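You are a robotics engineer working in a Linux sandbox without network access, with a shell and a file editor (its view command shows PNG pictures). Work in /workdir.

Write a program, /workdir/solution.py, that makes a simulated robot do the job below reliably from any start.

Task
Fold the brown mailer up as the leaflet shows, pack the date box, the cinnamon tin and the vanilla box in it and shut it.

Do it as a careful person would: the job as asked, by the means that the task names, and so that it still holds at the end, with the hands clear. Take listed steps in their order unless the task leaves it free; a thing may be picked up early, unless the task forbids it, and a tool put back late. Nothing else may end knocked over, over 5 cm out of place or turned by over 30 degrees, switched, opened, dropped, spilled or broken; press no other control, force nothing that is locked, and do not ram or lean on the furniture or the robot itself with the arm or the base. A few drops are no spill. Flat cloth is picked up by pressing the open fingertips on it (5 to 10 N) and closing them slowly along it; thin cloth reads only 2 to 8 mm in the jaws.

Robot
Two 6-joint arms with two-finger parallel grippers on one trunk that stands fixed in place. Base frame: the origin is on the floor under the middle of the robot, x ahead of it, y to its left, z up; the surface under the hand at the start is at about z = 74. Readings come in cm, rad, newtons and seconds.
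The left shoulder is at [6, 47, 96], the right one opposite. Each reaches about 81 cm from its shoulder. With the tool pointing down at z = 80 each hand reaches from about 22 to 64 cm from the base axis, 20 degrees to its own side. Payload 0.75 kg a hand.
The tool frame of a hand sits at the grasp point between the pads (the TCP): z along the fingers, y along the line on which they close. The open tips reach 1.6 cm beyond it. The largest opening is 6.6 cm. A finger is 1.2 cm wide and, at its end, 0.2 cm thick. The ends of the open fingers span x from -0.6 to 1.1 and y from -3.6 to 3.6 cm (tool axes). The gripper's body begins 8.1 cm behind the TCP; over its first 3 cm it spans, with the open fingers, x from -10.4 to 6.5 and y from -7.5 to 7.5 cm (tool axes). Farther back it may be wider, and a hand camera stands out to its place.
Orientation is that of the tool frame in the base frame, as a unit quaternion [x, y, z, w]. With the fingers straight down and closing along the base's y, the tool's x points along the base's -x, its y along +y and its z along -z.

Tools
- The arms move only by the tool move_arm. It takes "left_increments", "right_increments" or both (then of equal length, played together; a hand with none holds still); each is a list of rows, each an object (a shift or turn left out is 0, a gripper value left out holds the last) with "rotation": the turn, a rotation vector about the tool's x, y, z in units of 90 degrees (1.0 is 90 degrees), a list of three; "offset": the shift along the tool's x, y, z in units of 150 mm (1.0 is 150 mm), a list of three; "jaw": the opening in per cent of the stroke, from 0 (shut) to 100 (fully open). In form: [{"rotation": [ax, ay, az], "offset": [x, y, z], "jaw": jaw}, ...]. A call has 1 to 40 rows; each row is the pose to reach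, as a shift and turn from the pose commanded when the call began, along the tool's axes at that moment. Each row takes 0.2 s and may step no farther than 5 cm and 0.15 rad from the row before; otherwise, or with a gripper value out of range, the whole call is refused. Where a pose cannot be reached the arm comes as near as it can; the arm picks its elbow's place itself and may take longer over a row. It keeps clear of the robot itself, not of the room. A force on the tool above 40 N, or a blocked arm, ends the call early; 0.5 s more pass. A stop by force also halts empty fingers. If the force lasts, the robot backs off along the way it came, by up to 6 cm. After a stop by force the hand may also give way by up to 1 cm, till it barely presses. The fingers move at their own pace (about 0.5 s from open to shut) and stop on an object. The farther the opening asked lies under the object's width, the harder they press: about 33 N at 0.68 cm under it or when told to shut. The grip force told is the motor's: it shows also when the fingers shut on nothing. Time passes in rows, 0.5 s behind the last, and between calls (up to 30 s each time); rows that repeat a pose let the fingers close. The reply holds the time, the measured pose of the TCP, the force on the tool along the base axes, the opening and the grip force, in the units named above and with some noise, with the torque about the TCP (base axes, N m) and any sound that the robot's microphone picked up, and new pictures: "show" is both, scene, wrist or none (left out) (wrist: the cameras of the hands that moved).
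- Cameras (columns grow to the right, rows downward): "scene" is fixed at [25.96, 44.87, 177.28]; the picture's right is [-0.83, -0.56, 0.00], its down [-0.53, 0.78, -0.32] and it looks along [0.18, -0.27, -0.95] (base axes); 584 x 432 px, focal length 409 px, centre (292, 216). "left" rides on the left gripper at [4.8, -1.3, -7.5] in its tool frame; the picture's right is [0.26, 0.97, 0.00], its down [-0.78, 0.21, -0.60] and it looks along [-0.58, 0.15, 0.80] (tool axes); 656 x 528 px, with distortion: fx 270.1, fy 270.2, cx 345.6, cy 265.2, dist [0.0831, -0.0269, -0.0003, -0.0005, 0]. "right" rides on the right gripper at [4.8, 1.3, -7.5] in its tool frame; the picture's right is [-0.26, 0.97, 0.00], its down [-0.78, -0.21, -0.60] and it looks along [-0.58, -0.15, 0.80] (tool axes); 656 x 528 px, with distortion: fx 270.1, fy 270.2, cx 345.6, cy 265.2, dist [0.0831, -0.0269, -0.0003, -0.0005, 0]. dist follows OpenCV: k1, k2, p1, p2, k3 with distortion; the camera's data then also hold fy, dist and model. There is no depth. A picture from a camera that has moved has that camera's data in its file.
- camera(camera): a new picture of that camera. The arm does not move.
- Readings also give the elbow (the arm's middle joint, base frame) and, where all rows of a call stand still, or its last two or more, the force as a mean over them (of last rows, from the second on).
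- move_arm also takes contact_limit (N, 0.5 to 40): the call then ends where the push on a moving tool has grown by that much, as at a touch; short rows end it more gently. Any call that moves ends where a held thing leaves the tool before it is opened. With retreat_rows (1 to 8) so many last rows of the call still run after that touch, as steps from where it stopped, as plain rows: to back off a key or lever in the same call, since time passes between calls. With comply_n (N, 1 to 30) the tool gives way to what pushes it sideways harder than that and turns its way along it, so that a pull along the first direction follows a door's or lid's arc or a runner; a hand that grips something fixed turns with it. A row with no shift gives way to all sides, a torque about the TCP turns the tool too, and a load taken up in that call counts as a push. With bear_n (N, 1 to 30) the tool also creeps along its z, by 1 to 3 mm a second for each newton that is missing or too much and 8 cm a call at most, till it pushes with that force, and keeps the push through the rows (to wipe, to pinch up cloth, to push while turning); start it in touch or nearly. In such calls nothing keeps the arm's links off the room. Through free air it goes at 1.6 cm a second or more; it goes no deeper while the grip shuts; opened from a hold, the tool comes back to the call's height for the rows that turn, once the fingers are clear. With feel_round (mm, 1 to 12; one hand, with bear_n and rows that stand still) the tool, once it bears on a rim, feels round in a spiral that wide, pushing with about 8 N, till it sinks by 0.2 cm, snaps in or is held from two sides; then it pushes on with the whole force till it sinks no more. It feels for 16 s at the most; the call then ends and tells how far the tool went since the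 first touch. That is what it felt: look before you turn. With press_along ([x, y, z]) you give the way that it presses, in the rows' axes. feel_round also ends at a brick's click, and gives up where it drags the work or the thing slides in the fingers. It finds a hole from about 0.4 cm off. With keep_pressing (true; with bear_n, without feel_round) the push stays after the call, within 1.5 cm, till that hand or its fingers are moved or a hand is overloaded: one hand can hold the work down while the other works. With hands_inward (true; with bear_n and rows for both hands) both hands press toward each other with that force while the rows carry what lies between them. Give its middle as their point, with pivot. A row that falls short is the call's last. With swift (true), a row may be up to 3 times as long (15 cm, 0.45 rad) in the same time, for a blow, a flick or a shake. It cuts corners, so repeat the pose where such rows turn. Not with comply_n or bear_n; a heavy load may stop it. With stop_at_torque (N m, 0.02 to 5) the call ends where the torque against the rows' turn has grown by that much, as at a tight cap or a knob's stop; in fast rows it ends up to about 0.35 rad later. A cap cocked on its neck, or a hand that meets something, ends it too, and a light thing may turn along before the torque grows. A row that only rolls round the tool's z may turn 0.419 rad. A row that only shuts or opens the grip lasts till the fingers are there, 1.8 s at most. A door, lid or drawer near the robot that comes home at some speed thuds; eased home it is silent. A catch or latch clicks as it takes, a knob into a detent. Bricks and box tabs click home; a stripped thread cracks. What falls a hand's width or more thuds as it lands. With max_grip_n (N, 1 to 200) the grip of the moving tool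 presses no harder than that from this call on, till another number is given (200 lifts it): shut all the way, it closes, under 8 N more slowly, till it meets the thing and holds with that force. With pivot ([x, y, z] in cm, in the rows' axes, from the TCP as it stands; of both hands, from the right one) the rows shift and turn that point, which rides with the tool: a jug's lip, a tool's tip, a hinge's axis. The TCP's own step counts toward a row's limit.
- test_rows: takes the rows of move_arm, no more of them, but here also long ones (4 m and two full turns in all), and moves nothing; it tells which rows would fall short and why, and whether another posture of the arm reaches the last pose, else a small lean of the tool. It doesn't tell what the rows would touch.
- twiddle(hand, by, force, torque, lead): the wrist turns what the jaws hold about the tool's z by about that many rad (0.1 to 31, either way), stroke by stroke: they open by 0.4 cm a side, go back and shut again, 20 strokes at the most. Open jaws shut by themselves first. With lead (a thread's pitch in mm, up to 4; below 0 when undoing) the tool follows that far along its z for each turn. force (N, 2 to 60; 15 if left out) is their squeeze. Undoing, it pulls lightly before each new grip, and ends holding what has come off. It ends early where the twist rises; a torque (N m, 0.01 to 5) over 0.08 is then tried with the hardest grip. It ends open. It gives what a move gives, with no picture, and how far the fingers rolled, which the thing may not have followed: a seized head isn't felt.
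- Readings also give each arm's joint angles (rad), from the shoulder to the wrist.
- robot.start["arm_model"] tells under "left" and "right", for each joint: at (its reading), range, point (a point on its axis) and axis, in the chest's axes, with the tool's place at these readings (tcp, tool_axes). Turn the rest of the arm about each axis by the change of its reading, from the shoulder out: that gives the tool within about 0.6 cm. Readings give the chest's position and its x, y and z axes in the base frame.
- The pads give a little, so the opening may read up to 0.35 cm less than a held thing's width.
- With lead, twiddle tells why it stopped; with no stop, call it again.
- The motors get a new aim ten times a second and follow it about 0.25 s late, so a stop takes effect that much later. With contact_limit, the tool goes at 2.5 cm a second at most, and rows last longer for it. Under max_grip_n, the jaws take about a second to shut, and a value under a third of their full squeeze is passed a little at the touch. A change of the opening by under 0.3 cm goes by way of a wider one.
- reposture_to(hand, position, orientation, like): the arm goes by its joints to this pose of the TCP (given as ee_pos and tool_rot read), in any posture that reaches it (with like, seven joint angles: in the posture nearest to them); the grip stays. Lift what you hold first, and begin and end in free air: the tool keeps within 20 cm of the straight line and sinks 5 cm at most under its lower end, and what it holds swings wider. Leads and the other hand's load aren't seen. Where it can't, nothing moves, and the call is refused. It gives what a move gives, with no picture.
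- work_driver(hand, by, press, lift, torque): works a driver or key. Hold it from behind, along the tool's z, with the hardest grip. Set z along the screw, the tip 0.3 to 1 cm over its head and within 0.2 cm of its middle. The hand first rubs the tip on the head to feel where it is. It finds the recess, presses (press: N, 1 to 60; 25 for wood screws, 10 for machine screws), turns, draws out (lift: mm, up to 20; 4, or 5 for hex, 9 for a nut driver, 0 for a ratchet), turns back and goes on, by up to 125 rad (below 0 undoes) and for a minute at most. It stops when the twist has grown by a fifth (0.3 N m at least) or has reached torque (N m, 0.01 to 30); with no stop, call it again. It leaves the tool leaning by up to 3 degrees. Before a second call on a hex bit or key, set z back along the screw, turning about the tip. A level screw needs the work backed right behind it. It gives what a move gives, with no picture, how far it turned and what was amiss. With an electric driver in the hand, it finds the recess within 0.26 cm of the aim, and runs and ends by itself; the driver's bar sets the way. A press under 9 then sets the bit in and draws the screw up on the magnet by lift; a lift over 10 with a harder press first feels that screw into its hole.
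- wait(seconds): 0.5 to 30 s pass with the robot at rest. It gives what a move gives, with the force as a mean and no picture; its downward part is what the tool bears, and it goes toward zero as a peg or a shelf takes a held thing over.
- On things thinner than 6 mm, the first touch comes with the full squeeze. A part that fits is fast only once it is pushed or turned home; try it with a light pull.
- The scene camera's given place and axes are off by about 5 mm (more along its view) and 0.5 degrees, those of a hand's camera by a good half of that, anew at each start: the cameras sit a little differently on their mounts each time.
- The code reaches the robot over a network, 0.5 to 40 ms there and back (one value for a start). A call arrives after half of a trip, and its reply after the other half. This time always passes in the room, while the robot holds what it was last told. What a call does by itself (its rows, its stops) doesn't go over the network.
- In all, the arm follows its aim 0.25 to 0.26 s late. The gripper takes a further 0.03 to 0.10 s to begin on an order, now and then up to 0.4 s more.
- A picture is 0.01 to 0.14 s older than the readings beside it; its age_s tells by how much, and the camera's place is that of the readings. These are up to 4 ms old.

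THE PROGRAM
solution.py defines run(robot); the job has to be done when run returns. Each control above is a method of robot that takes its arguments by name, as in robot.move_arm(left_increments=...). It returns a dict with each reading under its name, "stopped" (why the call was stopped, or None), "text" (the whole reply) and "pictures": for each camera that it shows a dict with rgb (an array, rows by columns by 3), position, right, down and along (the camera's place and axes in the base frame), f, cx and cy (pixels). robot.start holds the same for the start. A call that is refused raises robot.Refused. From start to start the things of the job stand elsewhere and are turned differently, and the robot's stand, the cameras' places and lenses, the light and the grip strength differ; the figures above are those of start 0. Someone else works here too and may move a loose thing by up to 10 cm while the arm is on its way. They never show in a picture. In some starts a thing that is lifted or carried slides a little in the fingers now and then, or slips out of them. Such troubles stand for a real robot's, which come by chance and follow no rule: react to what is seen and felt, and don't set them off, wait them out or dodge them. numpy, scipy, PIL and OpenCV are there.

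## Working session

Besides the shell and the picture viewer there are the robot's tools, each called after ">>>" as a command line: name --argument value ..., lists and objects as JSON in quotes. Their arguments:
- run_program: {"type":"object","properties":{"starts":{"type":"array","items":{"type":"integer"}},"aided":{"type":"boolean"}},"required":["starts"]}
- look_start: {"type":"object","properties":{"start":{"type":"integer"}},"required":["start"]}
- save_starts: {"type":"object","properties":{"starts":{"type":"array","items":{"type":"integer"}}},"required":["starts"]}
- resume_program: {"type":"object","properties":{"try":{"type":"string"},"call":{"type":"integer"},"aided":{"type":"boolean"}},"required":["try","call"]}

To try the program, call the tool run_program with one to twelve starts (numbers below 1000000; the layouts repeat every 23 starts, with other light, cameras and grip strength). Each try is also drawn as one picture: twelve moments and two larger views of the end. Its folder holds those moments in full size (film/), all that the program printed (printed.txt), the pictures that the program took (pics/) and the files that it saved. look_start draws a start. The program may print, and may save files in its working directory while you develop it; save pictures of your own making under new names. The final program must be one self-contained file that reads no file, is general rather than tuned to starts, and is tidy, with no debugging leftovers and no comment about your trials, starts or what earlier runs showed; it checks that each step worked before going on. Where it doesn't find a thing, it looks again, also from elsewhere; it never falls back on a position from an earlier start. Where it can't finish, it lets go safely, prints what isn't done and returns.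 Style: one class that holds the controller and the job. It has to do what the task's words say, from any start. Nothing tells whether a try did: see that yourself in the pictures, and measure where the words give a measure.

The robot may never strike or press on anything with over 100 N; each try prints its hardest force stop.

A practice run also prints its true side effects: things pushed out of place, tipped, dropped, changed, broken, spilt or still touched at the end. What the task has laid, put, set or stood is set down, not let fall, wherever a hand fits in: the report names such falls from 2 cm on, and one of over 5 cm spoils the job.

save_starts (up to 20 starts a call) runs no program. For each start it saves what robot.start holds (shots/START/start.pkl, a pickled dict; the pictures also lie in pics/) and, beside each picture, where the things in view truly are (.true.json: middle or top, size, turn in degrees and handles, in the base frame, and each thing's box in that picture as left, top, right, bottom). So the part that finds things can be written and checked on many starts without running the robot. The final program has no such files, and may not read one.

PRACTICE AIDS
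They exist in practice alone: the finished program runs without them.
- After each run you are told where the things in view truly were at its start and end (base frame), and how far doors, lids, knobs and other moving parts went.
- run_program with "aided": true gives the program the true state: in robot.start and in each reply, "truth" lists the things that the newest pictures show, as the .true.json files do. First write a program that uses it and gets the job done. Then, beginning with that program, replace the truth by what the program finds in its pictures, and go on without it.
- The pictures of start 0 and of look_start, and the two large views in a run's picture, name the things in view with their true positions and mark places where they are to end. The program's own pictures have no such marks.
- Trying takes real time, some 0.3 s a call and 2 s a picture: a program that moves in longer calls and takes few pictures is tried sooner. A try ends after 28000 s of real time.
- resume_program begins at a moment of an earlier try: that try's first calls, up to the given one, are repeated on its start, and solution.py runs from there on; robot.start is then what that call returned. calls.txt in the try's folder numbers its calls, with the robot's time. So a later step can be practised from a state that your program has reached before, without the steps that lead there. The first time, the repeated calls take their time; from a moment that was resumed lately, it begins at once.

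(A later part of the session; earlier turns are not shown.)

>>> resume_program --try "runs/011_start0" --call 54 --aided true

```text
start 0: the program ran to its end; ended at 86 s after 21 calls; force stops 0; side effects: kit box right side is still touched; kit box right inner is still touched; picture: runs/024_start0/film.png
truly, at the start (base frame, cm): brown mailer middle [35.3, 30.4, 74.1], turned -91.0 degrees; date box middle [36.7, -4.6, 76.4], turned -166.0 degrees; brown mailer inside top [35.7, 30.4, 74.3], turned -91.0 degrees; cinnamon tin middle [39.3, -12.7, 76.4], turned -162.0 degrees; vanilla box middle [41.6, -20.0, 76.4], turned -159.0 degrees; brown mailer right outer wall middle [35.2, 16.4, 74.1], turned to 0.0 degrees (shut 90.0, open 0.0); goods board middle [39.1, -12.2, 74.8], turned -162.0 degrees; brown mailer right front ear middle [25.5, 17.8, 74.1], turned to -0.0 degrees (shut 90.0, open 0.0); brown mailer right wall top middle [35.1, 12.4, 74.1], turned to 0.0 degrees (shut 90.0, open 0.0); brown mailer front wall middle [25.6, 30.5, 74.1], turned to 0.0 degrees (shut 90.0, open 0.0); brown mailer right back ear middle [44.8, 17.5, 74.1], turned to 0.0 degrees (shut 90.0, open 0.0); brown mailer back wall middle [45.2, 30.3, 74.1], turned to -0.0 degrees (shut 90.0, open 0.0); brown mailer right inner wall middle [35.1, 8.5, 74.1], turned to 0.0 degrees (shut 90.0, open 0.0); brown mailer right lid wing middle [54.6, 18.2, 74.1], turned to 0.0 degrees (shut 90.0, open 0.0); brown mailer left outer wall middle [35.5, 44.4, 74.1], turned to 0.0 degrees (shut 90.0, open 0.0); brown mailer lid middle [54.8, 30.1, 74.1], turned to -0.0 degrees (shut 90.0, open 0.0)
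truly, at the end (base frame, cm): brown mailer middle [35.4, 30.5, 74.2], turned -91.0 degrees; date box middle [36.7, -4.6, 76.4], turned -166.0 degrees; brown mailer inside top [35.8, 30.5, 74.3], turned -91.0 degrees; cinnamon tin middle [39.3, -12.7, 76.4], turned -162.0 degrees; vanilla box middle [41.6, -20.0, 76.4], turned -159.0 degrees; brown mailer right wall top middle [35.2, 12.5, 74.1], turned to 0.0 degrees (shut 90.0, open 0.0); brown mailer right inner wall middle [35.1, 8.6, 74.1], turned to 0.1 degrees (shut 90.0, open 0.0); brown mailer right outer wall middle [35.2, 16.5, 74.1], turned to -0.1 degrees (shut 90.0, open 0.0); brown mailer right front ear middle [25.6, 17.9, 74.2], turned to 0.0 degrees (shut 90.0, open 0.0); brown mailer left lid wing middle [55.0, 42.2, 74.6], turned to 9.8 degrees (shut 90.0, open 0.0); brown mailer right back ear middle [44.9, 17.7, 74.2], turned to 0.0 degrees (shut 90.0, open 0.0); brown mailer lid middle [54.8, 30.3, 74.1], turned to 0.0 degrees (shut 90.0, open 0.0); brown mailer left back ear middle [45.2, 43.2, 74.2], turned to 0.0 degrees (shut 90.0, open 0.0); brown mailer tuck flap middle [64.1, 30.2, 74.2], turned to 0.0 degrees (shut 90.0, open 0.0); brown mailer back wall middle [45.2, 30.4, 74.2], turned to -0.0 degrees (shut 90.0, open 0.0); brown mailer front wall middle [25.6, 30.6, 74.2], turned to 0.0 degrees (shut 90.0, open 0.0)
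truly, parts that move: brown mailer right outer wall turns from 90 (shut) to 0 (open) degrees: 0 at the start, -0.1 to 0 on the way, -0.1 at the end; brown mailer right front ear turns from 90 (shut) to 0 (open) degrees: -0 at the start, -0 to -0 on the way, 0 at the end; brown mailer right wall top turns from 90 (shut) to 0 (open) degrees: 0 at the start, 0 to 0.1 on the way, 0 at the end; brown mailer front wall turns from 90 (shut) to 0 (open) degrees: 0 at the start, 0 to 0 on the way, 0 at the end; brown mailer right back ear turns from 90 (shut) to 0 (open) degrees: 0 at the start, 0 to 0 on the way, 0 at the end; brown mailer back wall turns from 90 (shut) to 0 (open) degrees: -0 at the start, -0 to -0 on the way, -0 at the end; brown mailer right inner wall turns from 90 (shut) to 0 (open) degrees: 0 at the start, 0 to 0.1 on the way, 0.1 at the end; brown mailer right lid wing turns from 90 (shut) to 0 (open) degrees: 0 at the start, 0 to 0 on the way, 0 at the end
   [55]   [([35.3, 30.4, 74.1], -91.0, 0)]
cpu 0.25865199400000005 [[ -2.09  46.83  66.74  12.27  75.96 138.8 ]
 [  1.97  44.87  67.95  12.91  75.87 142.72]] [64.71 58.97 55.52 -0.   38.51  0.  ] [18.35 -1.4   0.53]
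   [63]  r tip [18.04 -1.92  0.45] err [-0.32 -0.52 -0.12] F [ 7.01 -4.98 24.8 ] w 6.59
   [64] held  [([35.4, 30.5, 74.2], -91.0, 0)]
   [70] dock l tip [-15.99  22.31  -0.04] err [ 0.16 -0.08 -0.1 ] F [-6.12  4.48  5.9 ] w 6.61
   [71] dock l tip [-15.71  22.27   0.07] err [ 0.28 -0.04  0.11] F [-6.82  5.97  4.2 ] w 6.61
   [72] full l tip [-15.73  22.25   0.06] err [ 0.26 -0.06  0.1 ] F [-14.64  10.84   0.5 ] w 6.62
   [73] up l tip [-9.61 20.61  3.66] err [ 2.92 -1.65 -2.04] F [-0.11  2.   -1.8 ] w 6.61
   [75] ploughed Lwing=10 [([35.4, 30.5, 74.2], -91.0, 0)]
== ck wing call 75 t=86
```

```bash
cd /workdir; ls; wc -l src/* dev/*.py
```

```text
dev
pics
runs
shots
solution.py
src
src_ctx2
start0
  195 src/p0_head.py
  139 src/p1_arm.py
  147 src/p2_see.py
  140 src/p3_way.py
  121 src/p5_fold.py
   12 dev/a.py
    8 dev/b.py
   41 dev/base0.py
   21 dev/base1.py
   11 dev/build.py
   19 dev/c.py
   22 dev/cal1.py
   29 dev/cal2.py
   21 dev/e1.py
   22 dev/e2.py
   19 dev/e3.py
    6 dev/e4.py
   42 dev/flatfit.py
   26 dev/geo.py
   74 dev/harness.py
   18 dev/k2.py
   26 dev/kin.py
   21 dev/lag.py
   17 dev/lay.py
   13 dev/lib.py
   28 dev/misc1.py
   17 dev/mont.py
   16 dev/show.py
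   17 dev/stiff.py
    9 dev/t1.py
    7 dev/t2.py
   35 dev/tips.py
 1339 total
```

```bash
cd /workdir; cat src/p0_head.py src/p1_arm.py
```

```text
"""Folds a roll-end mailer from its flat blank, packs three goods in it and shuts it.

Lengths are in cm and poses are 4 x 4 matrices. The mailer's frame lies on the table under the middle of
its floor: u runs to its right, v toward its lid.
"""
import itertools

import cv2
import numpy as np
from scipy.ndimage import map_coordinates
from scipy.optimize import least_squares
from scipy.spatial import ConvexHull
from scipy.spatial.distance import cdist
from scipy.spatial.transform import Rotation

HANDS = ("left", "right")
SIDE = {"left": -1, "right": 1}
OTHER = {"left": "right", "right": "left"}
TABLE = 74.0
STAND_FRONT, STAND_TOP = 17.7, 83.5
UP = np.array([0.0, 0.0, 1.0])

# The arm: links, joint ranges, stiffness (N m per rad) and friction (rad); sag and further friction
# grow with the lever (cm) that the hand's weight has on a joint.
UPPER_ARM, FOREARM, HAND_LENGTH = np.array([5.956, 0.0, 30.0]), 30.0, 19.97
LOW = np.array([-3.0, -1.77, 0.35, -3.0, -1.79, -3.0])
HIGH = np.array([3.0, 1.19, 3.05, 3.0, 2.15, 3.0])
STIFFNESS = np.array([70.0, 240.0, 240.0, 60.0, 110.0, 50.0])
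FRICTION = np.radians([0.22, 0.12, 0.26, 0.15, 0.08, 0.25])
SAG_PER_LEVER, FRICTION_PER_LEVER = np.radians(0.021), np.radians(0.008)
STROKE = 6.6
TIP = np.array([0.4, 0.0, 1.6])

# The outline of the open fingers' ends as the left hand's camera sees it, in the plane of the tips.
FINGER_OUTLINES = ([(-1.37, -3.78), (-0.12, -3.33), (0.92, -3.33), (0.59, -4.28)],
                   [(0.59, 4.53), (0.89, 3.28), (-0.12, 3.28), (-1.44, 4.16)])

# The blank: the right half of its outline, and its panels as parent, crease point, outward way and shape.
CARD = 0.3
HALF_OUTLINE = [(1.3, -13.45), (10, -13.45), (10.1, -13.3), (13.4, -13.15), (15.75, -11.7), (15.75, -6.65),
                (15.5, -6.45), (15.5, -6.15), (17.63, -6.15), (17.63, -5.85), (25.5, -5.55), (25.5, 5.55),
                (17.63, 5.85), (17.63, 6.15), (15.5, 6.15), (15.5, 6.45), (15.75, 6.65), (15.75, 11.7),
                (13.4, 13.15), (10, 13.35), (9.3, 13.6), (10.5, 13.9), (12, 14.8), (14, 16.7), (15.65, 18.9),
                (15.65, 22.5), (9.3, 24.8), (9.3, 25.39), (8.8, 25.39), (8.8, 30.4), (8.3, 31.65), (7, 32.2),
                (0, 32.2)]
PANELS = {
    "floor": (None, (0, 0), (1, 0), [(-10.32, -6.15), (10.32, -6.15), (10.32, 6.15), (-10.32, 6.15)]),
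    "front": ("floor", (0, -6.15), (0, -1), [(-10, -13.45), (10, -13.45), (10, -6.15), (-10, -6.15)]),
    "back": ("floor", (0, 6.15), (0, 1), [(-10, 6.15), (10, 6.15), (10, 13.48), (-10, 13.48)]),
    "lid": ("back", (0, 13.48), (0, 1), [(-9.3, 13.48), (9.3, 13.48), (9.3, 25.39), (-9.3, 25.39)]),
    "flap": ("lid", (0, 25.39), (0, 1), [(-8.8, 25.39), (8.8, 25.39), (8.8, 30.4), (8.3, 31.65), (7, 32.2),
                                         (-7, 32.2), (-8.3, 31.65), (-8.8, 30.4)]),
}
SIDE_PANELS = {
    "front ear": ("front", 10.0, [(10, -13.3), (13.4, -13.15), (15.75, -11.7), (15.75, -6.5), (10, -6.45)]),
    "back ear": ("back", 10.0, [(10, 6.45), (15.75, 6.5), (15.75, 11.7), (13.4, 13.15), (10, 13.3)]),
    "outer": ("floor", 10.32, [(10.32, -6.15), (17.63, -6.15), (17.63, 6.15), (10.32, 6.15)]),
    "top": ("outer", 17.63, [(17.63, -5.85), (18.31, -5.85), (18.31, 5.85), (17.63, 5.85)]),
    "inner": ("top", 18.31, [(18.31, -5.85), (25.5, -5.55), (25.5, 5.55), (18.31, 5.85)]),
    "wing": ("lid", 9.17, [(9.17, 13.6), (10.5, 13.9), (12, 14.8), (14, 16.7), (15.65, 18.9), (15.65, 22.5),
                           (9.17, 24.8)]),
}
PANELS.update({
    f"{side} {name}": (f"{side} {parent}" if parent in SIDE_PANELS else parent, (sign * crease, 0), (sign, 0),
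                       [(sign * u, v) for u, v in shape[::sign]])
    for side, sign in SIDE.items() for name, (parent, crease, shape) in SIDE_PANELS.items()})


def unit(vector):
    vector = np.asarray(vector, float)
    return vector / np.linalg.norm(vector, axis=-1, keepdims=True)


def pose(rotation=np.eye(3), position=(0, 0, 0)):
    matrix = np.eye(4)
    matrix[:3, :3], matrix[:3, 3] = rotation, position
    return matrix


def turn(axis, degrees, point=(0, 0, 0)):
    """The turn about an axis through a point."""
    rotation = Rotation.from_rotvec(unit(axis) * np.radians(degrees)).as_matrix()
    return pose(rotation, point - rotation @ point)


def shift(vector):
    return pose(position=vector)


def nudge(six):
    """The pose given by three shifts and a rotation vector."""
    return pose(Rotation.from_rotvec(six[3:]).as_matrix(), six[:3])


def on_table(x, y, yaw):
    return nudge(np.array([x, y, TABLE, 0, 0, yaw]))


def place(frame, points):
    return np.asarray(points, float) @ frame[:3, :3].T + frame[:3, 3]


def tool(point, heading, tilt, roll=0.0, tip=TIP):
    """The tool pose with `tip` at `point`: the fingers point `tilt` degrees from straight down toward
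    `heading`; without roll they close level, and the camera is on the side that the hand leans to."""
    frame = turn(UP, heading) @ turn((0, 1, 0), 180 - tilt) @ turn(UP, roll)
    return shift(point) @ frame @ shift(-np.asarray(tip))


def between(start, end, step=2.5, angle=0.1):
    """Evenly spaced poses after `start` up to `end`."""
    spin = Rotation.from_matrix(start[:3, :3].T @ end[:3, :3]).as_rotvec()
    way = end[:3, 3] - start[:3, 3]
    count = int(max(np.linalg.norm(way) / step, np.linalg.norm(spin) / angle)) + 1
    return [pose(start[:3, :3] @ Rotation.from_rotvec(spin * part).as_matrix(), start[:3, 3] + way * part)
            for part in np.arange(1, count + 1) / count]


def about_z(angle):
    cos, sin = np.cos(angle), np.sin(angle)
    return np.array([[cos, -sin, 0], [sin, cos, 0], [0, 0, 1]])


def about_y(angle):
    cos, sin = np.cos(angle), np.sin(angle)
    return np.array([[cos, 0, sin], [0, 1, 0], [-sin, 0, cos]])


def along_edges(corners, step, shortest=1.0):
    """Points along a counter-clockwise line of corners, with the outward normals there."""
    points, normals = [], []
    for a, b in zip(np.array(corners[:-1], float), np.array(corners[1:], float)):
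        length = np.linalg.norm(b - a)
        if length >= shortest:
            count = max(round(length / step), 1)
            points += [a + (b - a) * (k + 1) / (count + 1) for k in range(count)]
            normals += [np.array([b[1] - a[1], a[0] - b[0]]) / length] * count
    return np.c_[points, np.zeros(len(points))], np.c_[normals, np.zeros(len(points))]


def panel_frames(folds):
    """Where each panel of the flat blank goes when the creases stand at these angles (degrees)."""
    frames = {None: np.eye(4)}
    for name, (parent, crease, way, _) in PANELS.items():
        frames[name] = frames[parent] @ turn((way[1], -way[0], 0), folds.get(name, 0.0), (*crease, CARD / 2))
    return frames


def scatter(shape, step=1.3):
    """Points on the rim and all over the face of a flat panel."""
    rim = along_edges(shape + shape[:1], step, 0.1)[0][:, :2]
    grid = np.mgrid[-27:27:step, -15:33:step].reshape(2, -1).T
    face = [point for point in grid if cv2.pointPolygonTest(np.float32(shape), tuple(point), False) > 0]
    points = np.vstack([shape, rim, *face])
    return np.c_[points, np.full(len(points), CARD / 2)]


PANEL_POINTS = {name: scatter(panel[3]) for name, panel in PANELS.items()}


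def solid(near, far):
    """A tapered box between two rectangles (z, x from, x to, y from, y to): points in it, and its planes."""
    points = np.array([(x, y, z) for z, x0, x1, y0, y1 in np.linspace(near, far, 4)
                       for x in np.linspace(x0, x1, 3) for y in np.linspace(y0, y1, 3)])
    return points, np.unique(ConvexHull(points).equations.round(6), axis=0)


# One half of the hand in the tool's frame: a finger (from its pad), the rail, two cameras and the motor.
FINGER = solid((1.6, -0.12, 0.92, 0, 0.15), (-8.1, -2.2, 2.6, 0, 4.2))
PALM = [solid((-8.1, -2, 2, -1, 7.5), (-10.5, -2, 2, -1, 7.5)),
        solid((-7, 3.5, 6.5, -1, 3), (-10, 1, 6.5, -1, 3)),
        solid((-9, -10.4, -4.5, -1, 2.5), (-14.5, -10.4, -1, -1, 2.5)),
        solid((-10.5, -3.3, 3.3, -1, 3.3), (-23, -3.5, 3.5, -1, 3.5))]
ARM_RADIUS = 4.5
NOTHING = np.zeros((0, 4))


def balls(points, radius=0.0):
    return np.c_[points, np.full(len(points), radius)]


def project(view, points):
    """Pixels of points in a view: a picture with its camera's pose under "pose"."""
    local = (np.asarray(points, float) - view["pose"][:3, 3]) @ view["pose"][:3, :3]
    x, y = np.moveaxis(local[..., :2] / np.maximum(local[..., 2:], 1e-3), -1, 0)
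    k1, k2 = view.get("dist", (0, 0))[:2]
    square = np.minimum(x * x + y * y, 3.0)
    scale = 1 + k1 * square + k2 * square ** 2
    return np.stack([view["f"] * x * scale + view["cx"], view.get("fy", view["f"]) * y * scale + view["cy"]], -1)


def sample(image, pixels, order=1):
    return map_coordinates(image, [pixels[..., 1], pixels[..., 0]], order=order, output=np.float32)


class MailerPacker:
    """The controller of the two arms, and the job."""

    def __init__(self, robot):
        self.robot = robot
        self.reply = robot.start
        self.shoulder = {hand: np.array([6.0, -47.0 * SIDE[hand], 96.0]) for hand in HANDS}
        self.zero = {hand: np.zeros(6) for hand in HANDS}
        self.mount = {camera: np.zeros(6) for camera in HANDS + ("scene",)}
        self.aim = {hand: self.joints(hand) for hand in HANDS}
        self.sent = {hand: self.forward(hand, self.aim[hand]) for hand in HANDS}
        self.way = {hand: np.zeros(6) for hand in HANDS}
        self.push = {hand: np.zeros(3) for hand in HANDS}
        self.jaw = {hand: STROKE for hand in HANDS}
        self.box = None
        self.folds = {name: 0.0 for name in PANELS}
        self.clutter = np.zeros((0, 3))

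    # ------------------------------------------------------------------------------------- kinematics

    def joints(self, hand):
        """The joint angles as they truly are."""
        return np.delete(self.reply[f"{hand}_joint angles"], 2) + self.zero[hand]

    def links(self, hand, q):
        """The tool's pose, and a point on each joint's axis with that axis."""
        sign, shoulder = SIDE[hand], self.shoulder[hand]
        base = about_z(sign * q[0])
        forearm = base @ about_y(q[1] + q[2])
        fork = forearm @ about_z(sign * q[3])
        flange = fork @ about_y(q[4]) @ about_z(sign * q[5])
        elbow = shoulder + base @ about_y(q[1]) @ UPPER_ARM
        wrist = elbow + FOREARM * forearm[:, 2]
        points = np.array([shoulder, shoulder, elbow, wrist, wrist, wrist])
        axes = np.array([sign * UP, base[:, 1], base[:, 1], sign * forearm[:, 2], fork[:, 1], sign * flange[:, 2]])
        return pose(flange, wrist + HAND_LENGTH * flange[:, 2]), points, axes

    def forward(self, hand, q):
        return self.links(hand, q)[0]

    def postures(self, hand, target):
        """The two sets of joint angles that give a pose, one for each way of bending the wrist."""
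        sign, upper = SIDE[hand], np.linalg.norm(UPPER_ARM)
        crank = np.arctan2(UPPER_ARM[0], UPPER_ARM[2])
        x, y, z = wrist = target[:3, 3] - HAND_LENGTH * target[:3, 2] - self.shoulder[hand]
        bend = np.arccos(np.clip((wrist @ wrist - upper ** 2 - FOREARM ** 2) / (2 * upper * FOREARM), -1, 1))
        lean = np.arctan2(np.hypot(x, y), z) - np.arctan2(FOREARM * np.sin(bend), upper + FOREARM * np.cos(bend))
        swing = np.arctan2(y, x)
        rest = (about_z(swing) @ about_y(lean + bend)).T @ target[:3, :3]
        return [np.array([sign * swing, lean - crank, bend + crank, sign * np.arctan2(k * rest[1, 2], k * rest[0, 2]),
                          k * np.arccos(np.clip(rest[2, 2], -1, 1)), sign * np.arctan2(k * rest[2, 1], -k * rest[2, 0])])
                for k in (1, -1)]

    def track(self, hand, q, waypoints, step=2.5, angle=0.1):
        """The joint angles along straight lines through the waypoints, starting from `q`."""
        chain, last = [q], self.forward(hand, q)
        for waypoint in waypoints:
            for target in between(last, waypoint, step, angle):
                changes = [(option - chain[-1] + np.pi) % (2 * np.pi) - np.pi for option in self.postures(hand, target)]
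                chain.append(chain[-1] + min(changes, key=lambda change: np.abs(change).sum()))
            last = waypoint
        return np.array(chain)

    @staticmethod
    def leeway(chain):
        """How far (rad) a track stays from the joints' limits and from a sudden swing of the wrist."""
        swing = np.abs(np.diff(chain, axis=0)).max(initial=0)
        return min((chain - LOW).min(), (HIGH - chain).min(), 0.7 - swing)

    def here(self, hand):
        """The tool's true pose."""
        return self.forward(hand, self.joints(hand))

    def aimed(self, hand):
        return self.forward(hand, self.aim[hand])

    # ----------------------------------------------------------------------------------------- motion

    def order(self, hand, q, push):
        """The pose to command so that the soft joints come to `q` and the tool pushes with `push` (N)."""
        frame, points, axes = self.links(hand, q)
        torques = np.cross(axes, place(frame, TIP) - points) @ push / 100
        levers = np.cross(axes, place(frame, (0, 0, -12)) - points) @ -UP
        lag = SAG_PER_LEVER * levers - (FRICTION + FRICTION_PER_LEVER * np.abs(levers)) * self.way[hand]
        return self.forward(hand, q - self.zero[hand] - lag + torques / STIFFNESS)

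    def steer(self, hand, q, moving=True):
        """Notes the way that each joint has been moving, which its friction works against."""
        self.way[hand] = np.clip(self.way[hand] + moving * (q - self.aim[hand]) / 0.002, -1, 1)
        self.aim[hand] = q

    def move(self, hand, *waypoints, push=(0, 0, 0), jaw=None, step=2.5, hold=0, **options):
        """Moves the tool in straight lines. Its push changes evenly to `push`, given for each waypoint or all."""
        waypoints = waypoints or [self.aimed(hand)]
        orders = [self.sent[hand]]
        for waypoint, force in zip(waypoints, np.broadcast_to(push, (len(waypoints), 3))):
            chain = self.track(hand, self.aim[hand], [waypoint], step)
            if (chain < LOW - 0.05).any() or (chain > HIGH + 0.04).any():
                self.resume(hand)
                raise RuntimeError(f"the {hand} hand cannot reach")
            for q, part in zip(chain[1:], np.linspace(self.push[hand], force, len(chain))[1:]):
                self.steer(hand, q)
                orders += between(orders[-1], self.order(hand, q, part), max(1.5 * step, 1.5), 0.14)
            self.push[hand] = np.array(force, float)
        self.jaw[hand] = self.jaw[hand] if jaw is None else jaw
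        return self.play(hand, orders[1:] + orders[-1:] * hold, options)

    def play(self, hand, orders, options):
        """Sends poses as rows. Returns why they were stopped, if they were."""
        while orders:
            back, rows = np.linalg.inv(self.sent[hand]), []
            while orders and len(rows) < 40 and not (rows and np.linalg.norm(rows[-1]["rotation"]) > 1.6):
                self.sent[hand] = orders.pop(0)
                row = back @ self.sent[hand]
                rows.append({"offset": (row[:3, 3] / 15).tolist(), "jaw": 100 * self.jaw[hand] / STROKE,
                             "rotation": (Rotation.from_matrix(row[:3, :3]).as_rotvec() / (np.pi / 2)).tolist()})
            self.reply = self.robot.move_arm(**{f"{hand}_increments": rows}, **options)
            if self.reply["stopped"] or "out of reach" in self.reply["text"]:
                self.resume(hand)
                return self.reply["stopped"] or "out of reach"
        return None

    def resume(self, hand):
        """After a stop the robot takes the measured pose as its command."""
        self.aim[hand], self.push[hand] = self.joints(hand), np.zeros(3)
        self.sent[hand] = self.forward(hand, self.aim[hand] - self.zero[hand])

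    def swing(self, hand, goal):
        """Goes to these joint angles by turning all joints evenly."""
        for q in np.linspace(self.aim[hand], goal, int(np.abs(goal - self.aim[hand]).max() / 1.0) + 2)[1:]:
            self.steer(hand, q)
            self.sent[hand] = target = self.order(hand, q, np.zeros(3))
            self.reply = self.robot.reposture_to(
                hand=hand, position=target[:3, 3].tolist(), like=np.insert(q, 2, 0).tolist(),
                orientation=Rotation.from_matrix(target[:3, :3]).as_quat().tolist())
            if self.reply["stopped"]:
                self.resume(hand)
                raise RuntimeError(f"the {hand} arm was stopped on its way")
```

```bash
cd /workdir; cat src/p2_see.py src/p3_way.py
```

```text
    # ----------------------------------------------------------------------------------------- seeing

    def look(self, camera):
        """A new picture, with its camera's calibrated pose."""
        view = dict(self.robot.camera(camera=camera)["pictures"][camera], camera=camera)
        view["given"] = pose(np.c_[view["right"], view["down"], view["along"]], view["position"])
        if camera in HANDS:
            view["readings"] = self.joints(camera) - self.zero[camera]
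            view["given"] = np.linalg.inv(self.forward(camera, view["readings"])) @ view["given"]
        view["log"] = np.log(cv2.GaussianBlur(view["rgb"].astype(np.float32), (0, 0), 0.7) + 4)
        return self.posed(view)

    def posed(self, view):
        camera = view["camera"]
        frame = view["given"] @ nudge(self.mount[camera])
        if camera in HANDS:
            frame = self.forward(camera, view["readings"] + self.zero[camera]) @ frame
        return dict(view, pose=frame)

    @staticmethod
    def card_shade(view, brown_spots):
        """An image in which card is higher than the table, and the mask of where it is one or the other."""
        red, green, blue = np.moveaxis(view["log"], -1, 0)
        hue, warmth = 0.7 * (green - blue) - (red - green), red - blue
        pixels = project(view, brown_spots)
        values = np.array([sample(image, pixels, 0) for image in (hue, warmth, green)])
        usual = np.median(values[:, (values[1] > 0.15) & (values[2] > 3.9)], axis=1)
        brown = (np.abs(hue - usual[0]) < 0.17) & (np.abs(warmth - usual[1]) < 0.27) & (green > usual[2] - 0.8)
        return hue + 0.12 * green, brown

    @staticmethod
    def match_edges(view, shade, usable, points, normals, reach, least):
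        """Searches across the model's edges for the steepest fall of `shade`. Returns the points that found
        one, the pixels of those falls and the edges' normals in the picture."""
        pixels = project(view, points)
        run = project(view, points + 0.1 * np.cross(UP, normals)) - pixels
        across = unit(run[:, ::-1] * (1, -1) + 1e-9)
        across *= np.sign(((project(view, points + 0.1 * normals) - pixels) * across).sum(1))[:, None]
        line = pixels[:, None] + across[:, None] * np.arange(-reach - 3, reach + 4)[:, None]
        windows = np.lib.stride_tricks.sliding_window_view
        fall = windows(sample(shade, line), 7, 1) @ np.array([1, 1, 1, 0, -1, -1, -1]) / 3
        fall *= windows(sample(usable.astype(np.float32), line) > 0.9, 7, 1)[..., [0, -1]].all(-1)
        best = fall[:, 1:-1].argmax(1) + 1
        before, peak, after = (fall[np.arange(len(best)), best + k] for k in (-1, 0, 1))
        offset = best - reach + np.clip((before - after) / np.minimum(2 * (before - 2 * peak + after), -1e-6), -1, 1)
        found = peak > least
        return points[found], (pixels + across * offset[:, None])[found], across[found]

    @staticmethod
    def misses(view, match, moved=np.eye(4)):
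        points, pixels, across = match
        return ((project(view, place(moved, points)) - pixels) * across).sum(1)

    @staticmethod
    def blank_edges(step=0.6):
        corners = HALF_OUTLINE + [(-u, v) for u, v in HALF_OUTLINE[-2::-1]]
        points, normals = along_edges(corners, step)
        return points + CARD * UP, normals

    def search_blank(self, view, middle, span, yaws):
        """The pose at which the flat blank's outline best fits a picture laid on the table."""
        cell, half = 0.4, 85
        steps = np.arange(-half - round(span / cell), half + round(span / cell) + 1) * cell
        grid = np.stack(np.broadcast_arrays(middle[0] + steps, middle[1] + steps[:, None], TABLE + CARD), -1)
        shade, brown = self.card_shade(view, grid[half:-half:2, half:-half:2].reshape(-1, 3))
        pixels = project(view, grid)
        flat = cv2.GaussianBlur(sample(shade, pixels), (0, 0), 1.0)
        usable = cv2.erode((sample(brown, pixels, 0) > 0).astype(np.float32), np.ones((5, 5)))
        slopes = np.clip(np.stack(np.gradient(flat)[::-1], -1), -0.025, 0.025) * usable[..., None]
        slopes = cv2.GaussianBlur(slopes, (0, 0), 1.2)
        points, normals = self.blank_edges()
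        results = []
        for yaw in yaws:
            template = np.zeros((2 * half + 1, 2 * half + 1, 2), np.float32)
            column, row = (np.round(points @ about_z(yaw).T / cell).astype(int)[:, :2] + half).T
            template[row, column] = -(normals @ about_z(yaw).T)[:, :2]
            _, score, _, (column, row) = cv2.minMaxLoc(cv2.matchTemplate(slopes, template, cv2.TM_CCORR))
            results.append((score, *grid[row + half, column + half, :2], yaw))
        return on_table(*max(results)[1:])

    def fit_blank(self, view, frame, freedom):
        """Refines where the flat blank lies as this view has it. Returns that pose and the matched edges."""
        points, normals = self.blank_edges()
        shade, brown = self.card_shade(view, place(frame, points * 0.6))
        scale = view["f"] / np.linalg.norm(view["pose"][:3, 3] - frame[:3, 3])
        local = dict(view, pose=np.linalg.inv(frame) @ view["pose"])
        change = np.zeros(6)
        for reach in (1.6, 1.1, 0.7, 0.4, 0.3):
            reach = max(round(reach * scale), 3)
            moved = dict(view, pose=np.linalg.inv(nudge(change * freedom)) @ local["pose"])
            match = self.match_edges(moved, shade, brown, points, normals, reach, 0.04)
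            change = least_squares(lambda x: np.r_[self.misses(local, match, nudge(x * freedom)), x], change,
                                   loss="cauchy", f_scale=max(reach / 5, 0.7)).x
        good = np.abs(self.misses(local, match, nudge(change * freedom))) < 1.5
        return frame @ nudge(change * freedom), tuple(part[good] for part in match)

    def find_blank(self):
        """Finds the flat blank in the scene camera's picture."""
        view = self.look("scene")
        frame = self.search_blank(view, (42, 15), 32, np.radians(np.arange(0, 360, 4)))
        frame, match = self.fit_blank(view, frame, np.array([1, 1, 0, 0, 0, 0.1]))
        if len(match[0]) < 70:
            raise RuntimeError("the blank is not to be seen")
        self.box = frame
        return view, match

    def match_fingers(self, views):
        """The edges of the open fingertips in a hand's pictures, in the tool's frame."""
        hand = views[0]["camera"]
        mirror = np.array([1, -SIDE[hand], 1])
        edges = [along_edges(corners, 0.08, 0.5) for corners in FINGER_OUTLINES]
        points, normals = (np.vstack(part) for part in zip(*edges))
        points, normals = (points + TIP[2] * UP) * mirror, -normals * mirror
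        dark = -np.sqrt(np.mean([view["rgb"].max(2) for view in views], 0)).astype(np.float32)
        local, change = dict(views[0], pose=views[0]["given"]), np.zeros(3)
        for reach in (20, 10, 5):
            moved = dict(local, pose=shift(-change) @ local["pose"])
            match = self.match_edges(moved, dark, dark < 0, points, normals, reach, 1.0)
            change = least_squares(lambda x: np.r_[self.misses(local, match, shift(x)), x], change,
                                   loss="cauchy", f_scale=reach / 4).x
        return match

    def adjust(self, sightings, fingers):
        """Fits the joints' zeros, the cameras' mounts and the blank's pose to all that was seen of it."""
        spread = np.r_[[0.03] * 12, ([0.3] * 3 + [0.008] * 3) * 2, 0.5, 0.5, 1.0, [0.008] * 3, 2, 2, 0.05]
        start = self.box

        def errors(scaled):
            values = scaled * spread
            self.zero["left"], self.zero["right"], self.mount["left"], self.mount["right"], self.mount["scene"] = (
                values[:30].reshape(5, 6))
            self.box = start @ nudge(np.array([*values[30:32], 0, 0, 0, values[32]]))
            blank = [self.misses(self.posed(view), match, self.box) for view, match in sightings]
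            tips = [2 * self.misses(dict(view, pose=view["given"] @ nudge(self.mount[view["camera"]])), match)
                    for view, match in fingers]
            return np.concatenate(blank + tips)

        def softened(scaled):
            error = errors(scaled)
            return np.r_[error / (1 + (error / 2) ** 2) ** 0.25, 6 * scaled]

        before = dict(self.zero)
        error = errors(least_squares(softened, np.zeros(len(spread)), max_nfev=30).x)
        for hand in HANDS:
            self.aim[hand] = self.aim[hand] + self.zero[hand] - before[hand]
        return np.median(np.abs(error))

    # ------------------------------------------------------------------------------------ keeping clear

    def arm_points(self, hand, q, jaw):
        """The fingers, the rest of the hand and the arm's links, as balls."""
        frame, joints, _ = self.links(hand, q)
        fingers, palm = (place(frame, np.vstack([half, half * (1, -1, 1)]))
                         for half in (FINGER[0] + (0, jaw / 2, 0), np.vstack([part[0] for part in PALM])))
        links = np.vstack([np.linspace(joints[3], joints[2], 8), np.linspace(joints[2], joints[0], 8)])
        return balls(fingers), balls(palm), balls(links, ARM_RADIUS)

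    def card_points(self, folds=None, names=PANELS):
        """Points all over these panels of the mailer."""
        if self.box is None or not names:
            return NOTHING
        frames = panel_frames({**self.folds, **(folds or {})})
        return balls(np.vstack([place(self.box @ frames[name], PANEL_POINTS[name]) for name in names]), CARD / 2)

    def surroundings(self, hand):
        """All that a hand must keep off besides the mailer."""
        other = OTHER[hand]
        return np.vstack([self.clutter, *self.arm_points(other, self.aim[other], self.jaw[other])])

    def clearance(self, hand, q, jaw, things, touched=NOTHING):
        """How near (cm) the arm comes to the table, the stand and things; the fingers may meet `touched`."""
        frame = self.forward(hand, q)

        def gap(others, solids, inner):
            local = (others[:, :3] - frame[:3, 3]) @ frame[:3, :3]
            near = np.abs(local + (0, 0, 10)).max(1) < 22
            local = local[near]
            local[:, 1] = np.abs(local[:, 1]) - inner
            return min(((planes[:, :3] @ local.T + planes[:, 3:]).max(0) - others[near, 3]).min(initial=9)
                       for _, planes in solids)

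        fingers, palm, links = self.arm_points(hand, q, jaw)
        column = balls(self.shoulder[hand] - np.outer((0, 5, 10), UP), 6.0)
        everything = np.vstack([things, touched])
        parts = np.vstack([fingers, palm, links[:12]])
        stand = np.hypot(np.maximum(parts[:, 0] - STAND_FRONT, 0), np.maximum(parts[:, 2] - STAND_TOP, 0))
        tall = everything[everything[:, 2] + everything[:, 3] > links[:, 2].min() - 9]
        arm = cdist(links[:, :3], tall[:, :3]) - tall[:, 3] - ARM_RADIUS
        return min(gap(things, [FINGER], jaw / 2), gap(np.vstack([everything, column]), PALM, 0), arm.min(initial=9),
                   (stand - parts[:, 3]).min() - 0.5, palm[:, 2].min() - TABLE, links[:, 2].min() - ARM_RADIUS - TABLE,
                   fingers[:, 2].min() - TABLE + 3 * (len(touched) > 0))

    def travel(self, hand, goal):
        """Takes the arm to these joint angles by a way that is clear."""
        things, start = np.vstack([self.surroundings(hand), self.card_points()]), self.aim[hand]
        ends = [self.clearance(hand, q, self.jaw[hand], things) - 0.3 for q in (start, goal)]

        def clear(a, b):
            for q in np.linspace(a, b, int(np.abs(b - a).max() / 0.05) + 2):
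                margins = [end + 4 * np.abs(q - at).max() for end, at in zip(ends, (start, goal))]
                if self.clearance(hand, q, self.jaw[hand], things) < min(2.5, *margins):
                    return False
            return True

        raised = [[q - (0, lift, 0, 0, 0, 0) for q in (start, goal)] for lift in (0.15, 0.3, 0.5, 0.8)]
        routes = [[]] + [route for pair in raised for route in (pair[:1], pair[1:], pair)]
        chance = np.random.default_rng(0)
        routes += [[np.clip(q + chance.normal(0, (0.25, 0.25, 0.3, 0.5, 0.5, 0.5)), LOW, HIGH) for q in raised[k % 4]]
                   for k in range(300)]
        for route in routes:
            stops = [start, *route, goal]
            if all(clear(a, b) for a, b in zip(stops, stops[1:])):
                for q in stops[1:]:
                    self.swing(hand, q)
                return
        raise RuntimeError(f"the {hand} arm has no clear way")

    def vetted(self, hand, plans, things=None, margin=0.8):
        """Those plans that the arm can follow clear of everything, each with its joint angles. A plan has a path
        of tool poses; it may name the folds at each, the panels that the fingers touch and the jaws' opening."""
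        things = self.surroundings(hand) if things is None else things
        for plan in plans:
            path, touch, jaw = plan["path"], plan.get("touch", ()), plan.get("jaw", STROKE)
            chains = [self.track(hand, q, path[1:], 99, 9) for q in self.postures(hand, path[0])
                      if self.leeway(q[None]) > 0.03]
            chains = [chain for chain in chains if self.leeway(chain) > 0.03]
            chains.sort(key=lambda chain: 0.02 * np.abs(chain[0] - self.aim[hand]).sum() - min(self.leeway(chain), 0.3))
            rest = [name for name in PANELS if name not in touch and not plan.get("carries")]
            for chain in chains:
                states = zip(chain[::-1], plan.get("folds", [None] * len(path))[::-1])
                if all(self.clearance(hand, q, jaw, np.vstack([things, self.card_points(folds, rest)]),
                                      self.card_points(folds, touch)) > margin for q, folds in states):
                    yield dict(plan, chain=chain)
                    break

    def approach(self, hand, plans):
        """Goes to the start of the first plan that the arm can follow, and returns it."""
        for plan in self.vetted(hand, plans):
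            self.travel(hand, plan["chain"][0])
            return plan
        raise RuntimeError(f"the {hand} hand cannot get to its work")

    def bearing(self, hand, point):
        """The heading (degrees) from the shoulder to a point."""
        x, y, _ = point - self.shoulder[hand]
        return np.degrees(np.arctan2(y, x))

    def park(self, hand):
        """Takes the hand aside, out of the scene camera's view of the work."""
        self.approach(hand, [{"path": [tool((32, -60 * SIDE[hand], TABLE + 26), -25 * SIDE[hand], 5)]}])

    # ------------------------------------------------------------------------------------ calibration

    def viewpoints(self, hand, target, roll, tilt, height):
        """Tool poses from which the hand's camera looks at a point on the table, or as near it as it can."""
        axis = np.array([-0.58, -0.15 * SIDE[hand], 0.8])
        home = unit((self.shoulder[hand] - target) * (1, 1, 0))
        for back in (0, 5, 10, 15, 20, -6, -12):
            for swerve in (0, 25, -25):
                frame = tool(target + back * home + height * UP, self.bearing(hand, target) + swerve, tilt, roll)
                eye, sight = place(frame, (4.8, 0, -7.5)), frame[:3, :3] @ axis
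                seen = eye + sight * (eye[2] - TABLE) / max(-sight[2], 0.6)
                yield {"path": [shift((target + back * home - seen) * (1, 1, 0)) @ frame]}

    def calibrate(self):
        """Learns where hands and cameras truly are from pictures of the flat blank."""
        stations = ((0, 0, 16, 4), (75, 20, 12, 8), (0, 25, 12, 14), (-75, 35, 10, 0), (-70, 0, 16, 12),
                    (0, -15, 12, -3), (90, 45, 12, 2))
        sightings, fingers = [self.find_blank()], []
        for hand in HANDS:
            views = []
            for roll, tilt, height, v in stations:
                try:
                    self.approach(hand, self.viewpoints(hand, place(self.box, (0, v, 0)), roll, tilt, height))
                except RuntimeError:
                    continue
                views.append(self.look(hand))
                yaw = np.arctan2(self.box[1, 0], self.box[0, 0])
                frame = self.search_blank(views[-1], self.box[:2, 3], 8, yaw + np.radians(np.arange(-12, 13, 2)))
                match = self.fit_blank(views[-1], frame, np.array([1, 1, 1, 0.05, 0.05, 0.05]))[1]
                if len(match[0]) > 60:
                    sightings.append((views[-1], match))
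            fingers.append((views[0], self.match_fingers(views)))
            self.park(hand)
        self.sightings = sightings, fingers
        return self.adjust(sightings, fingers)
```

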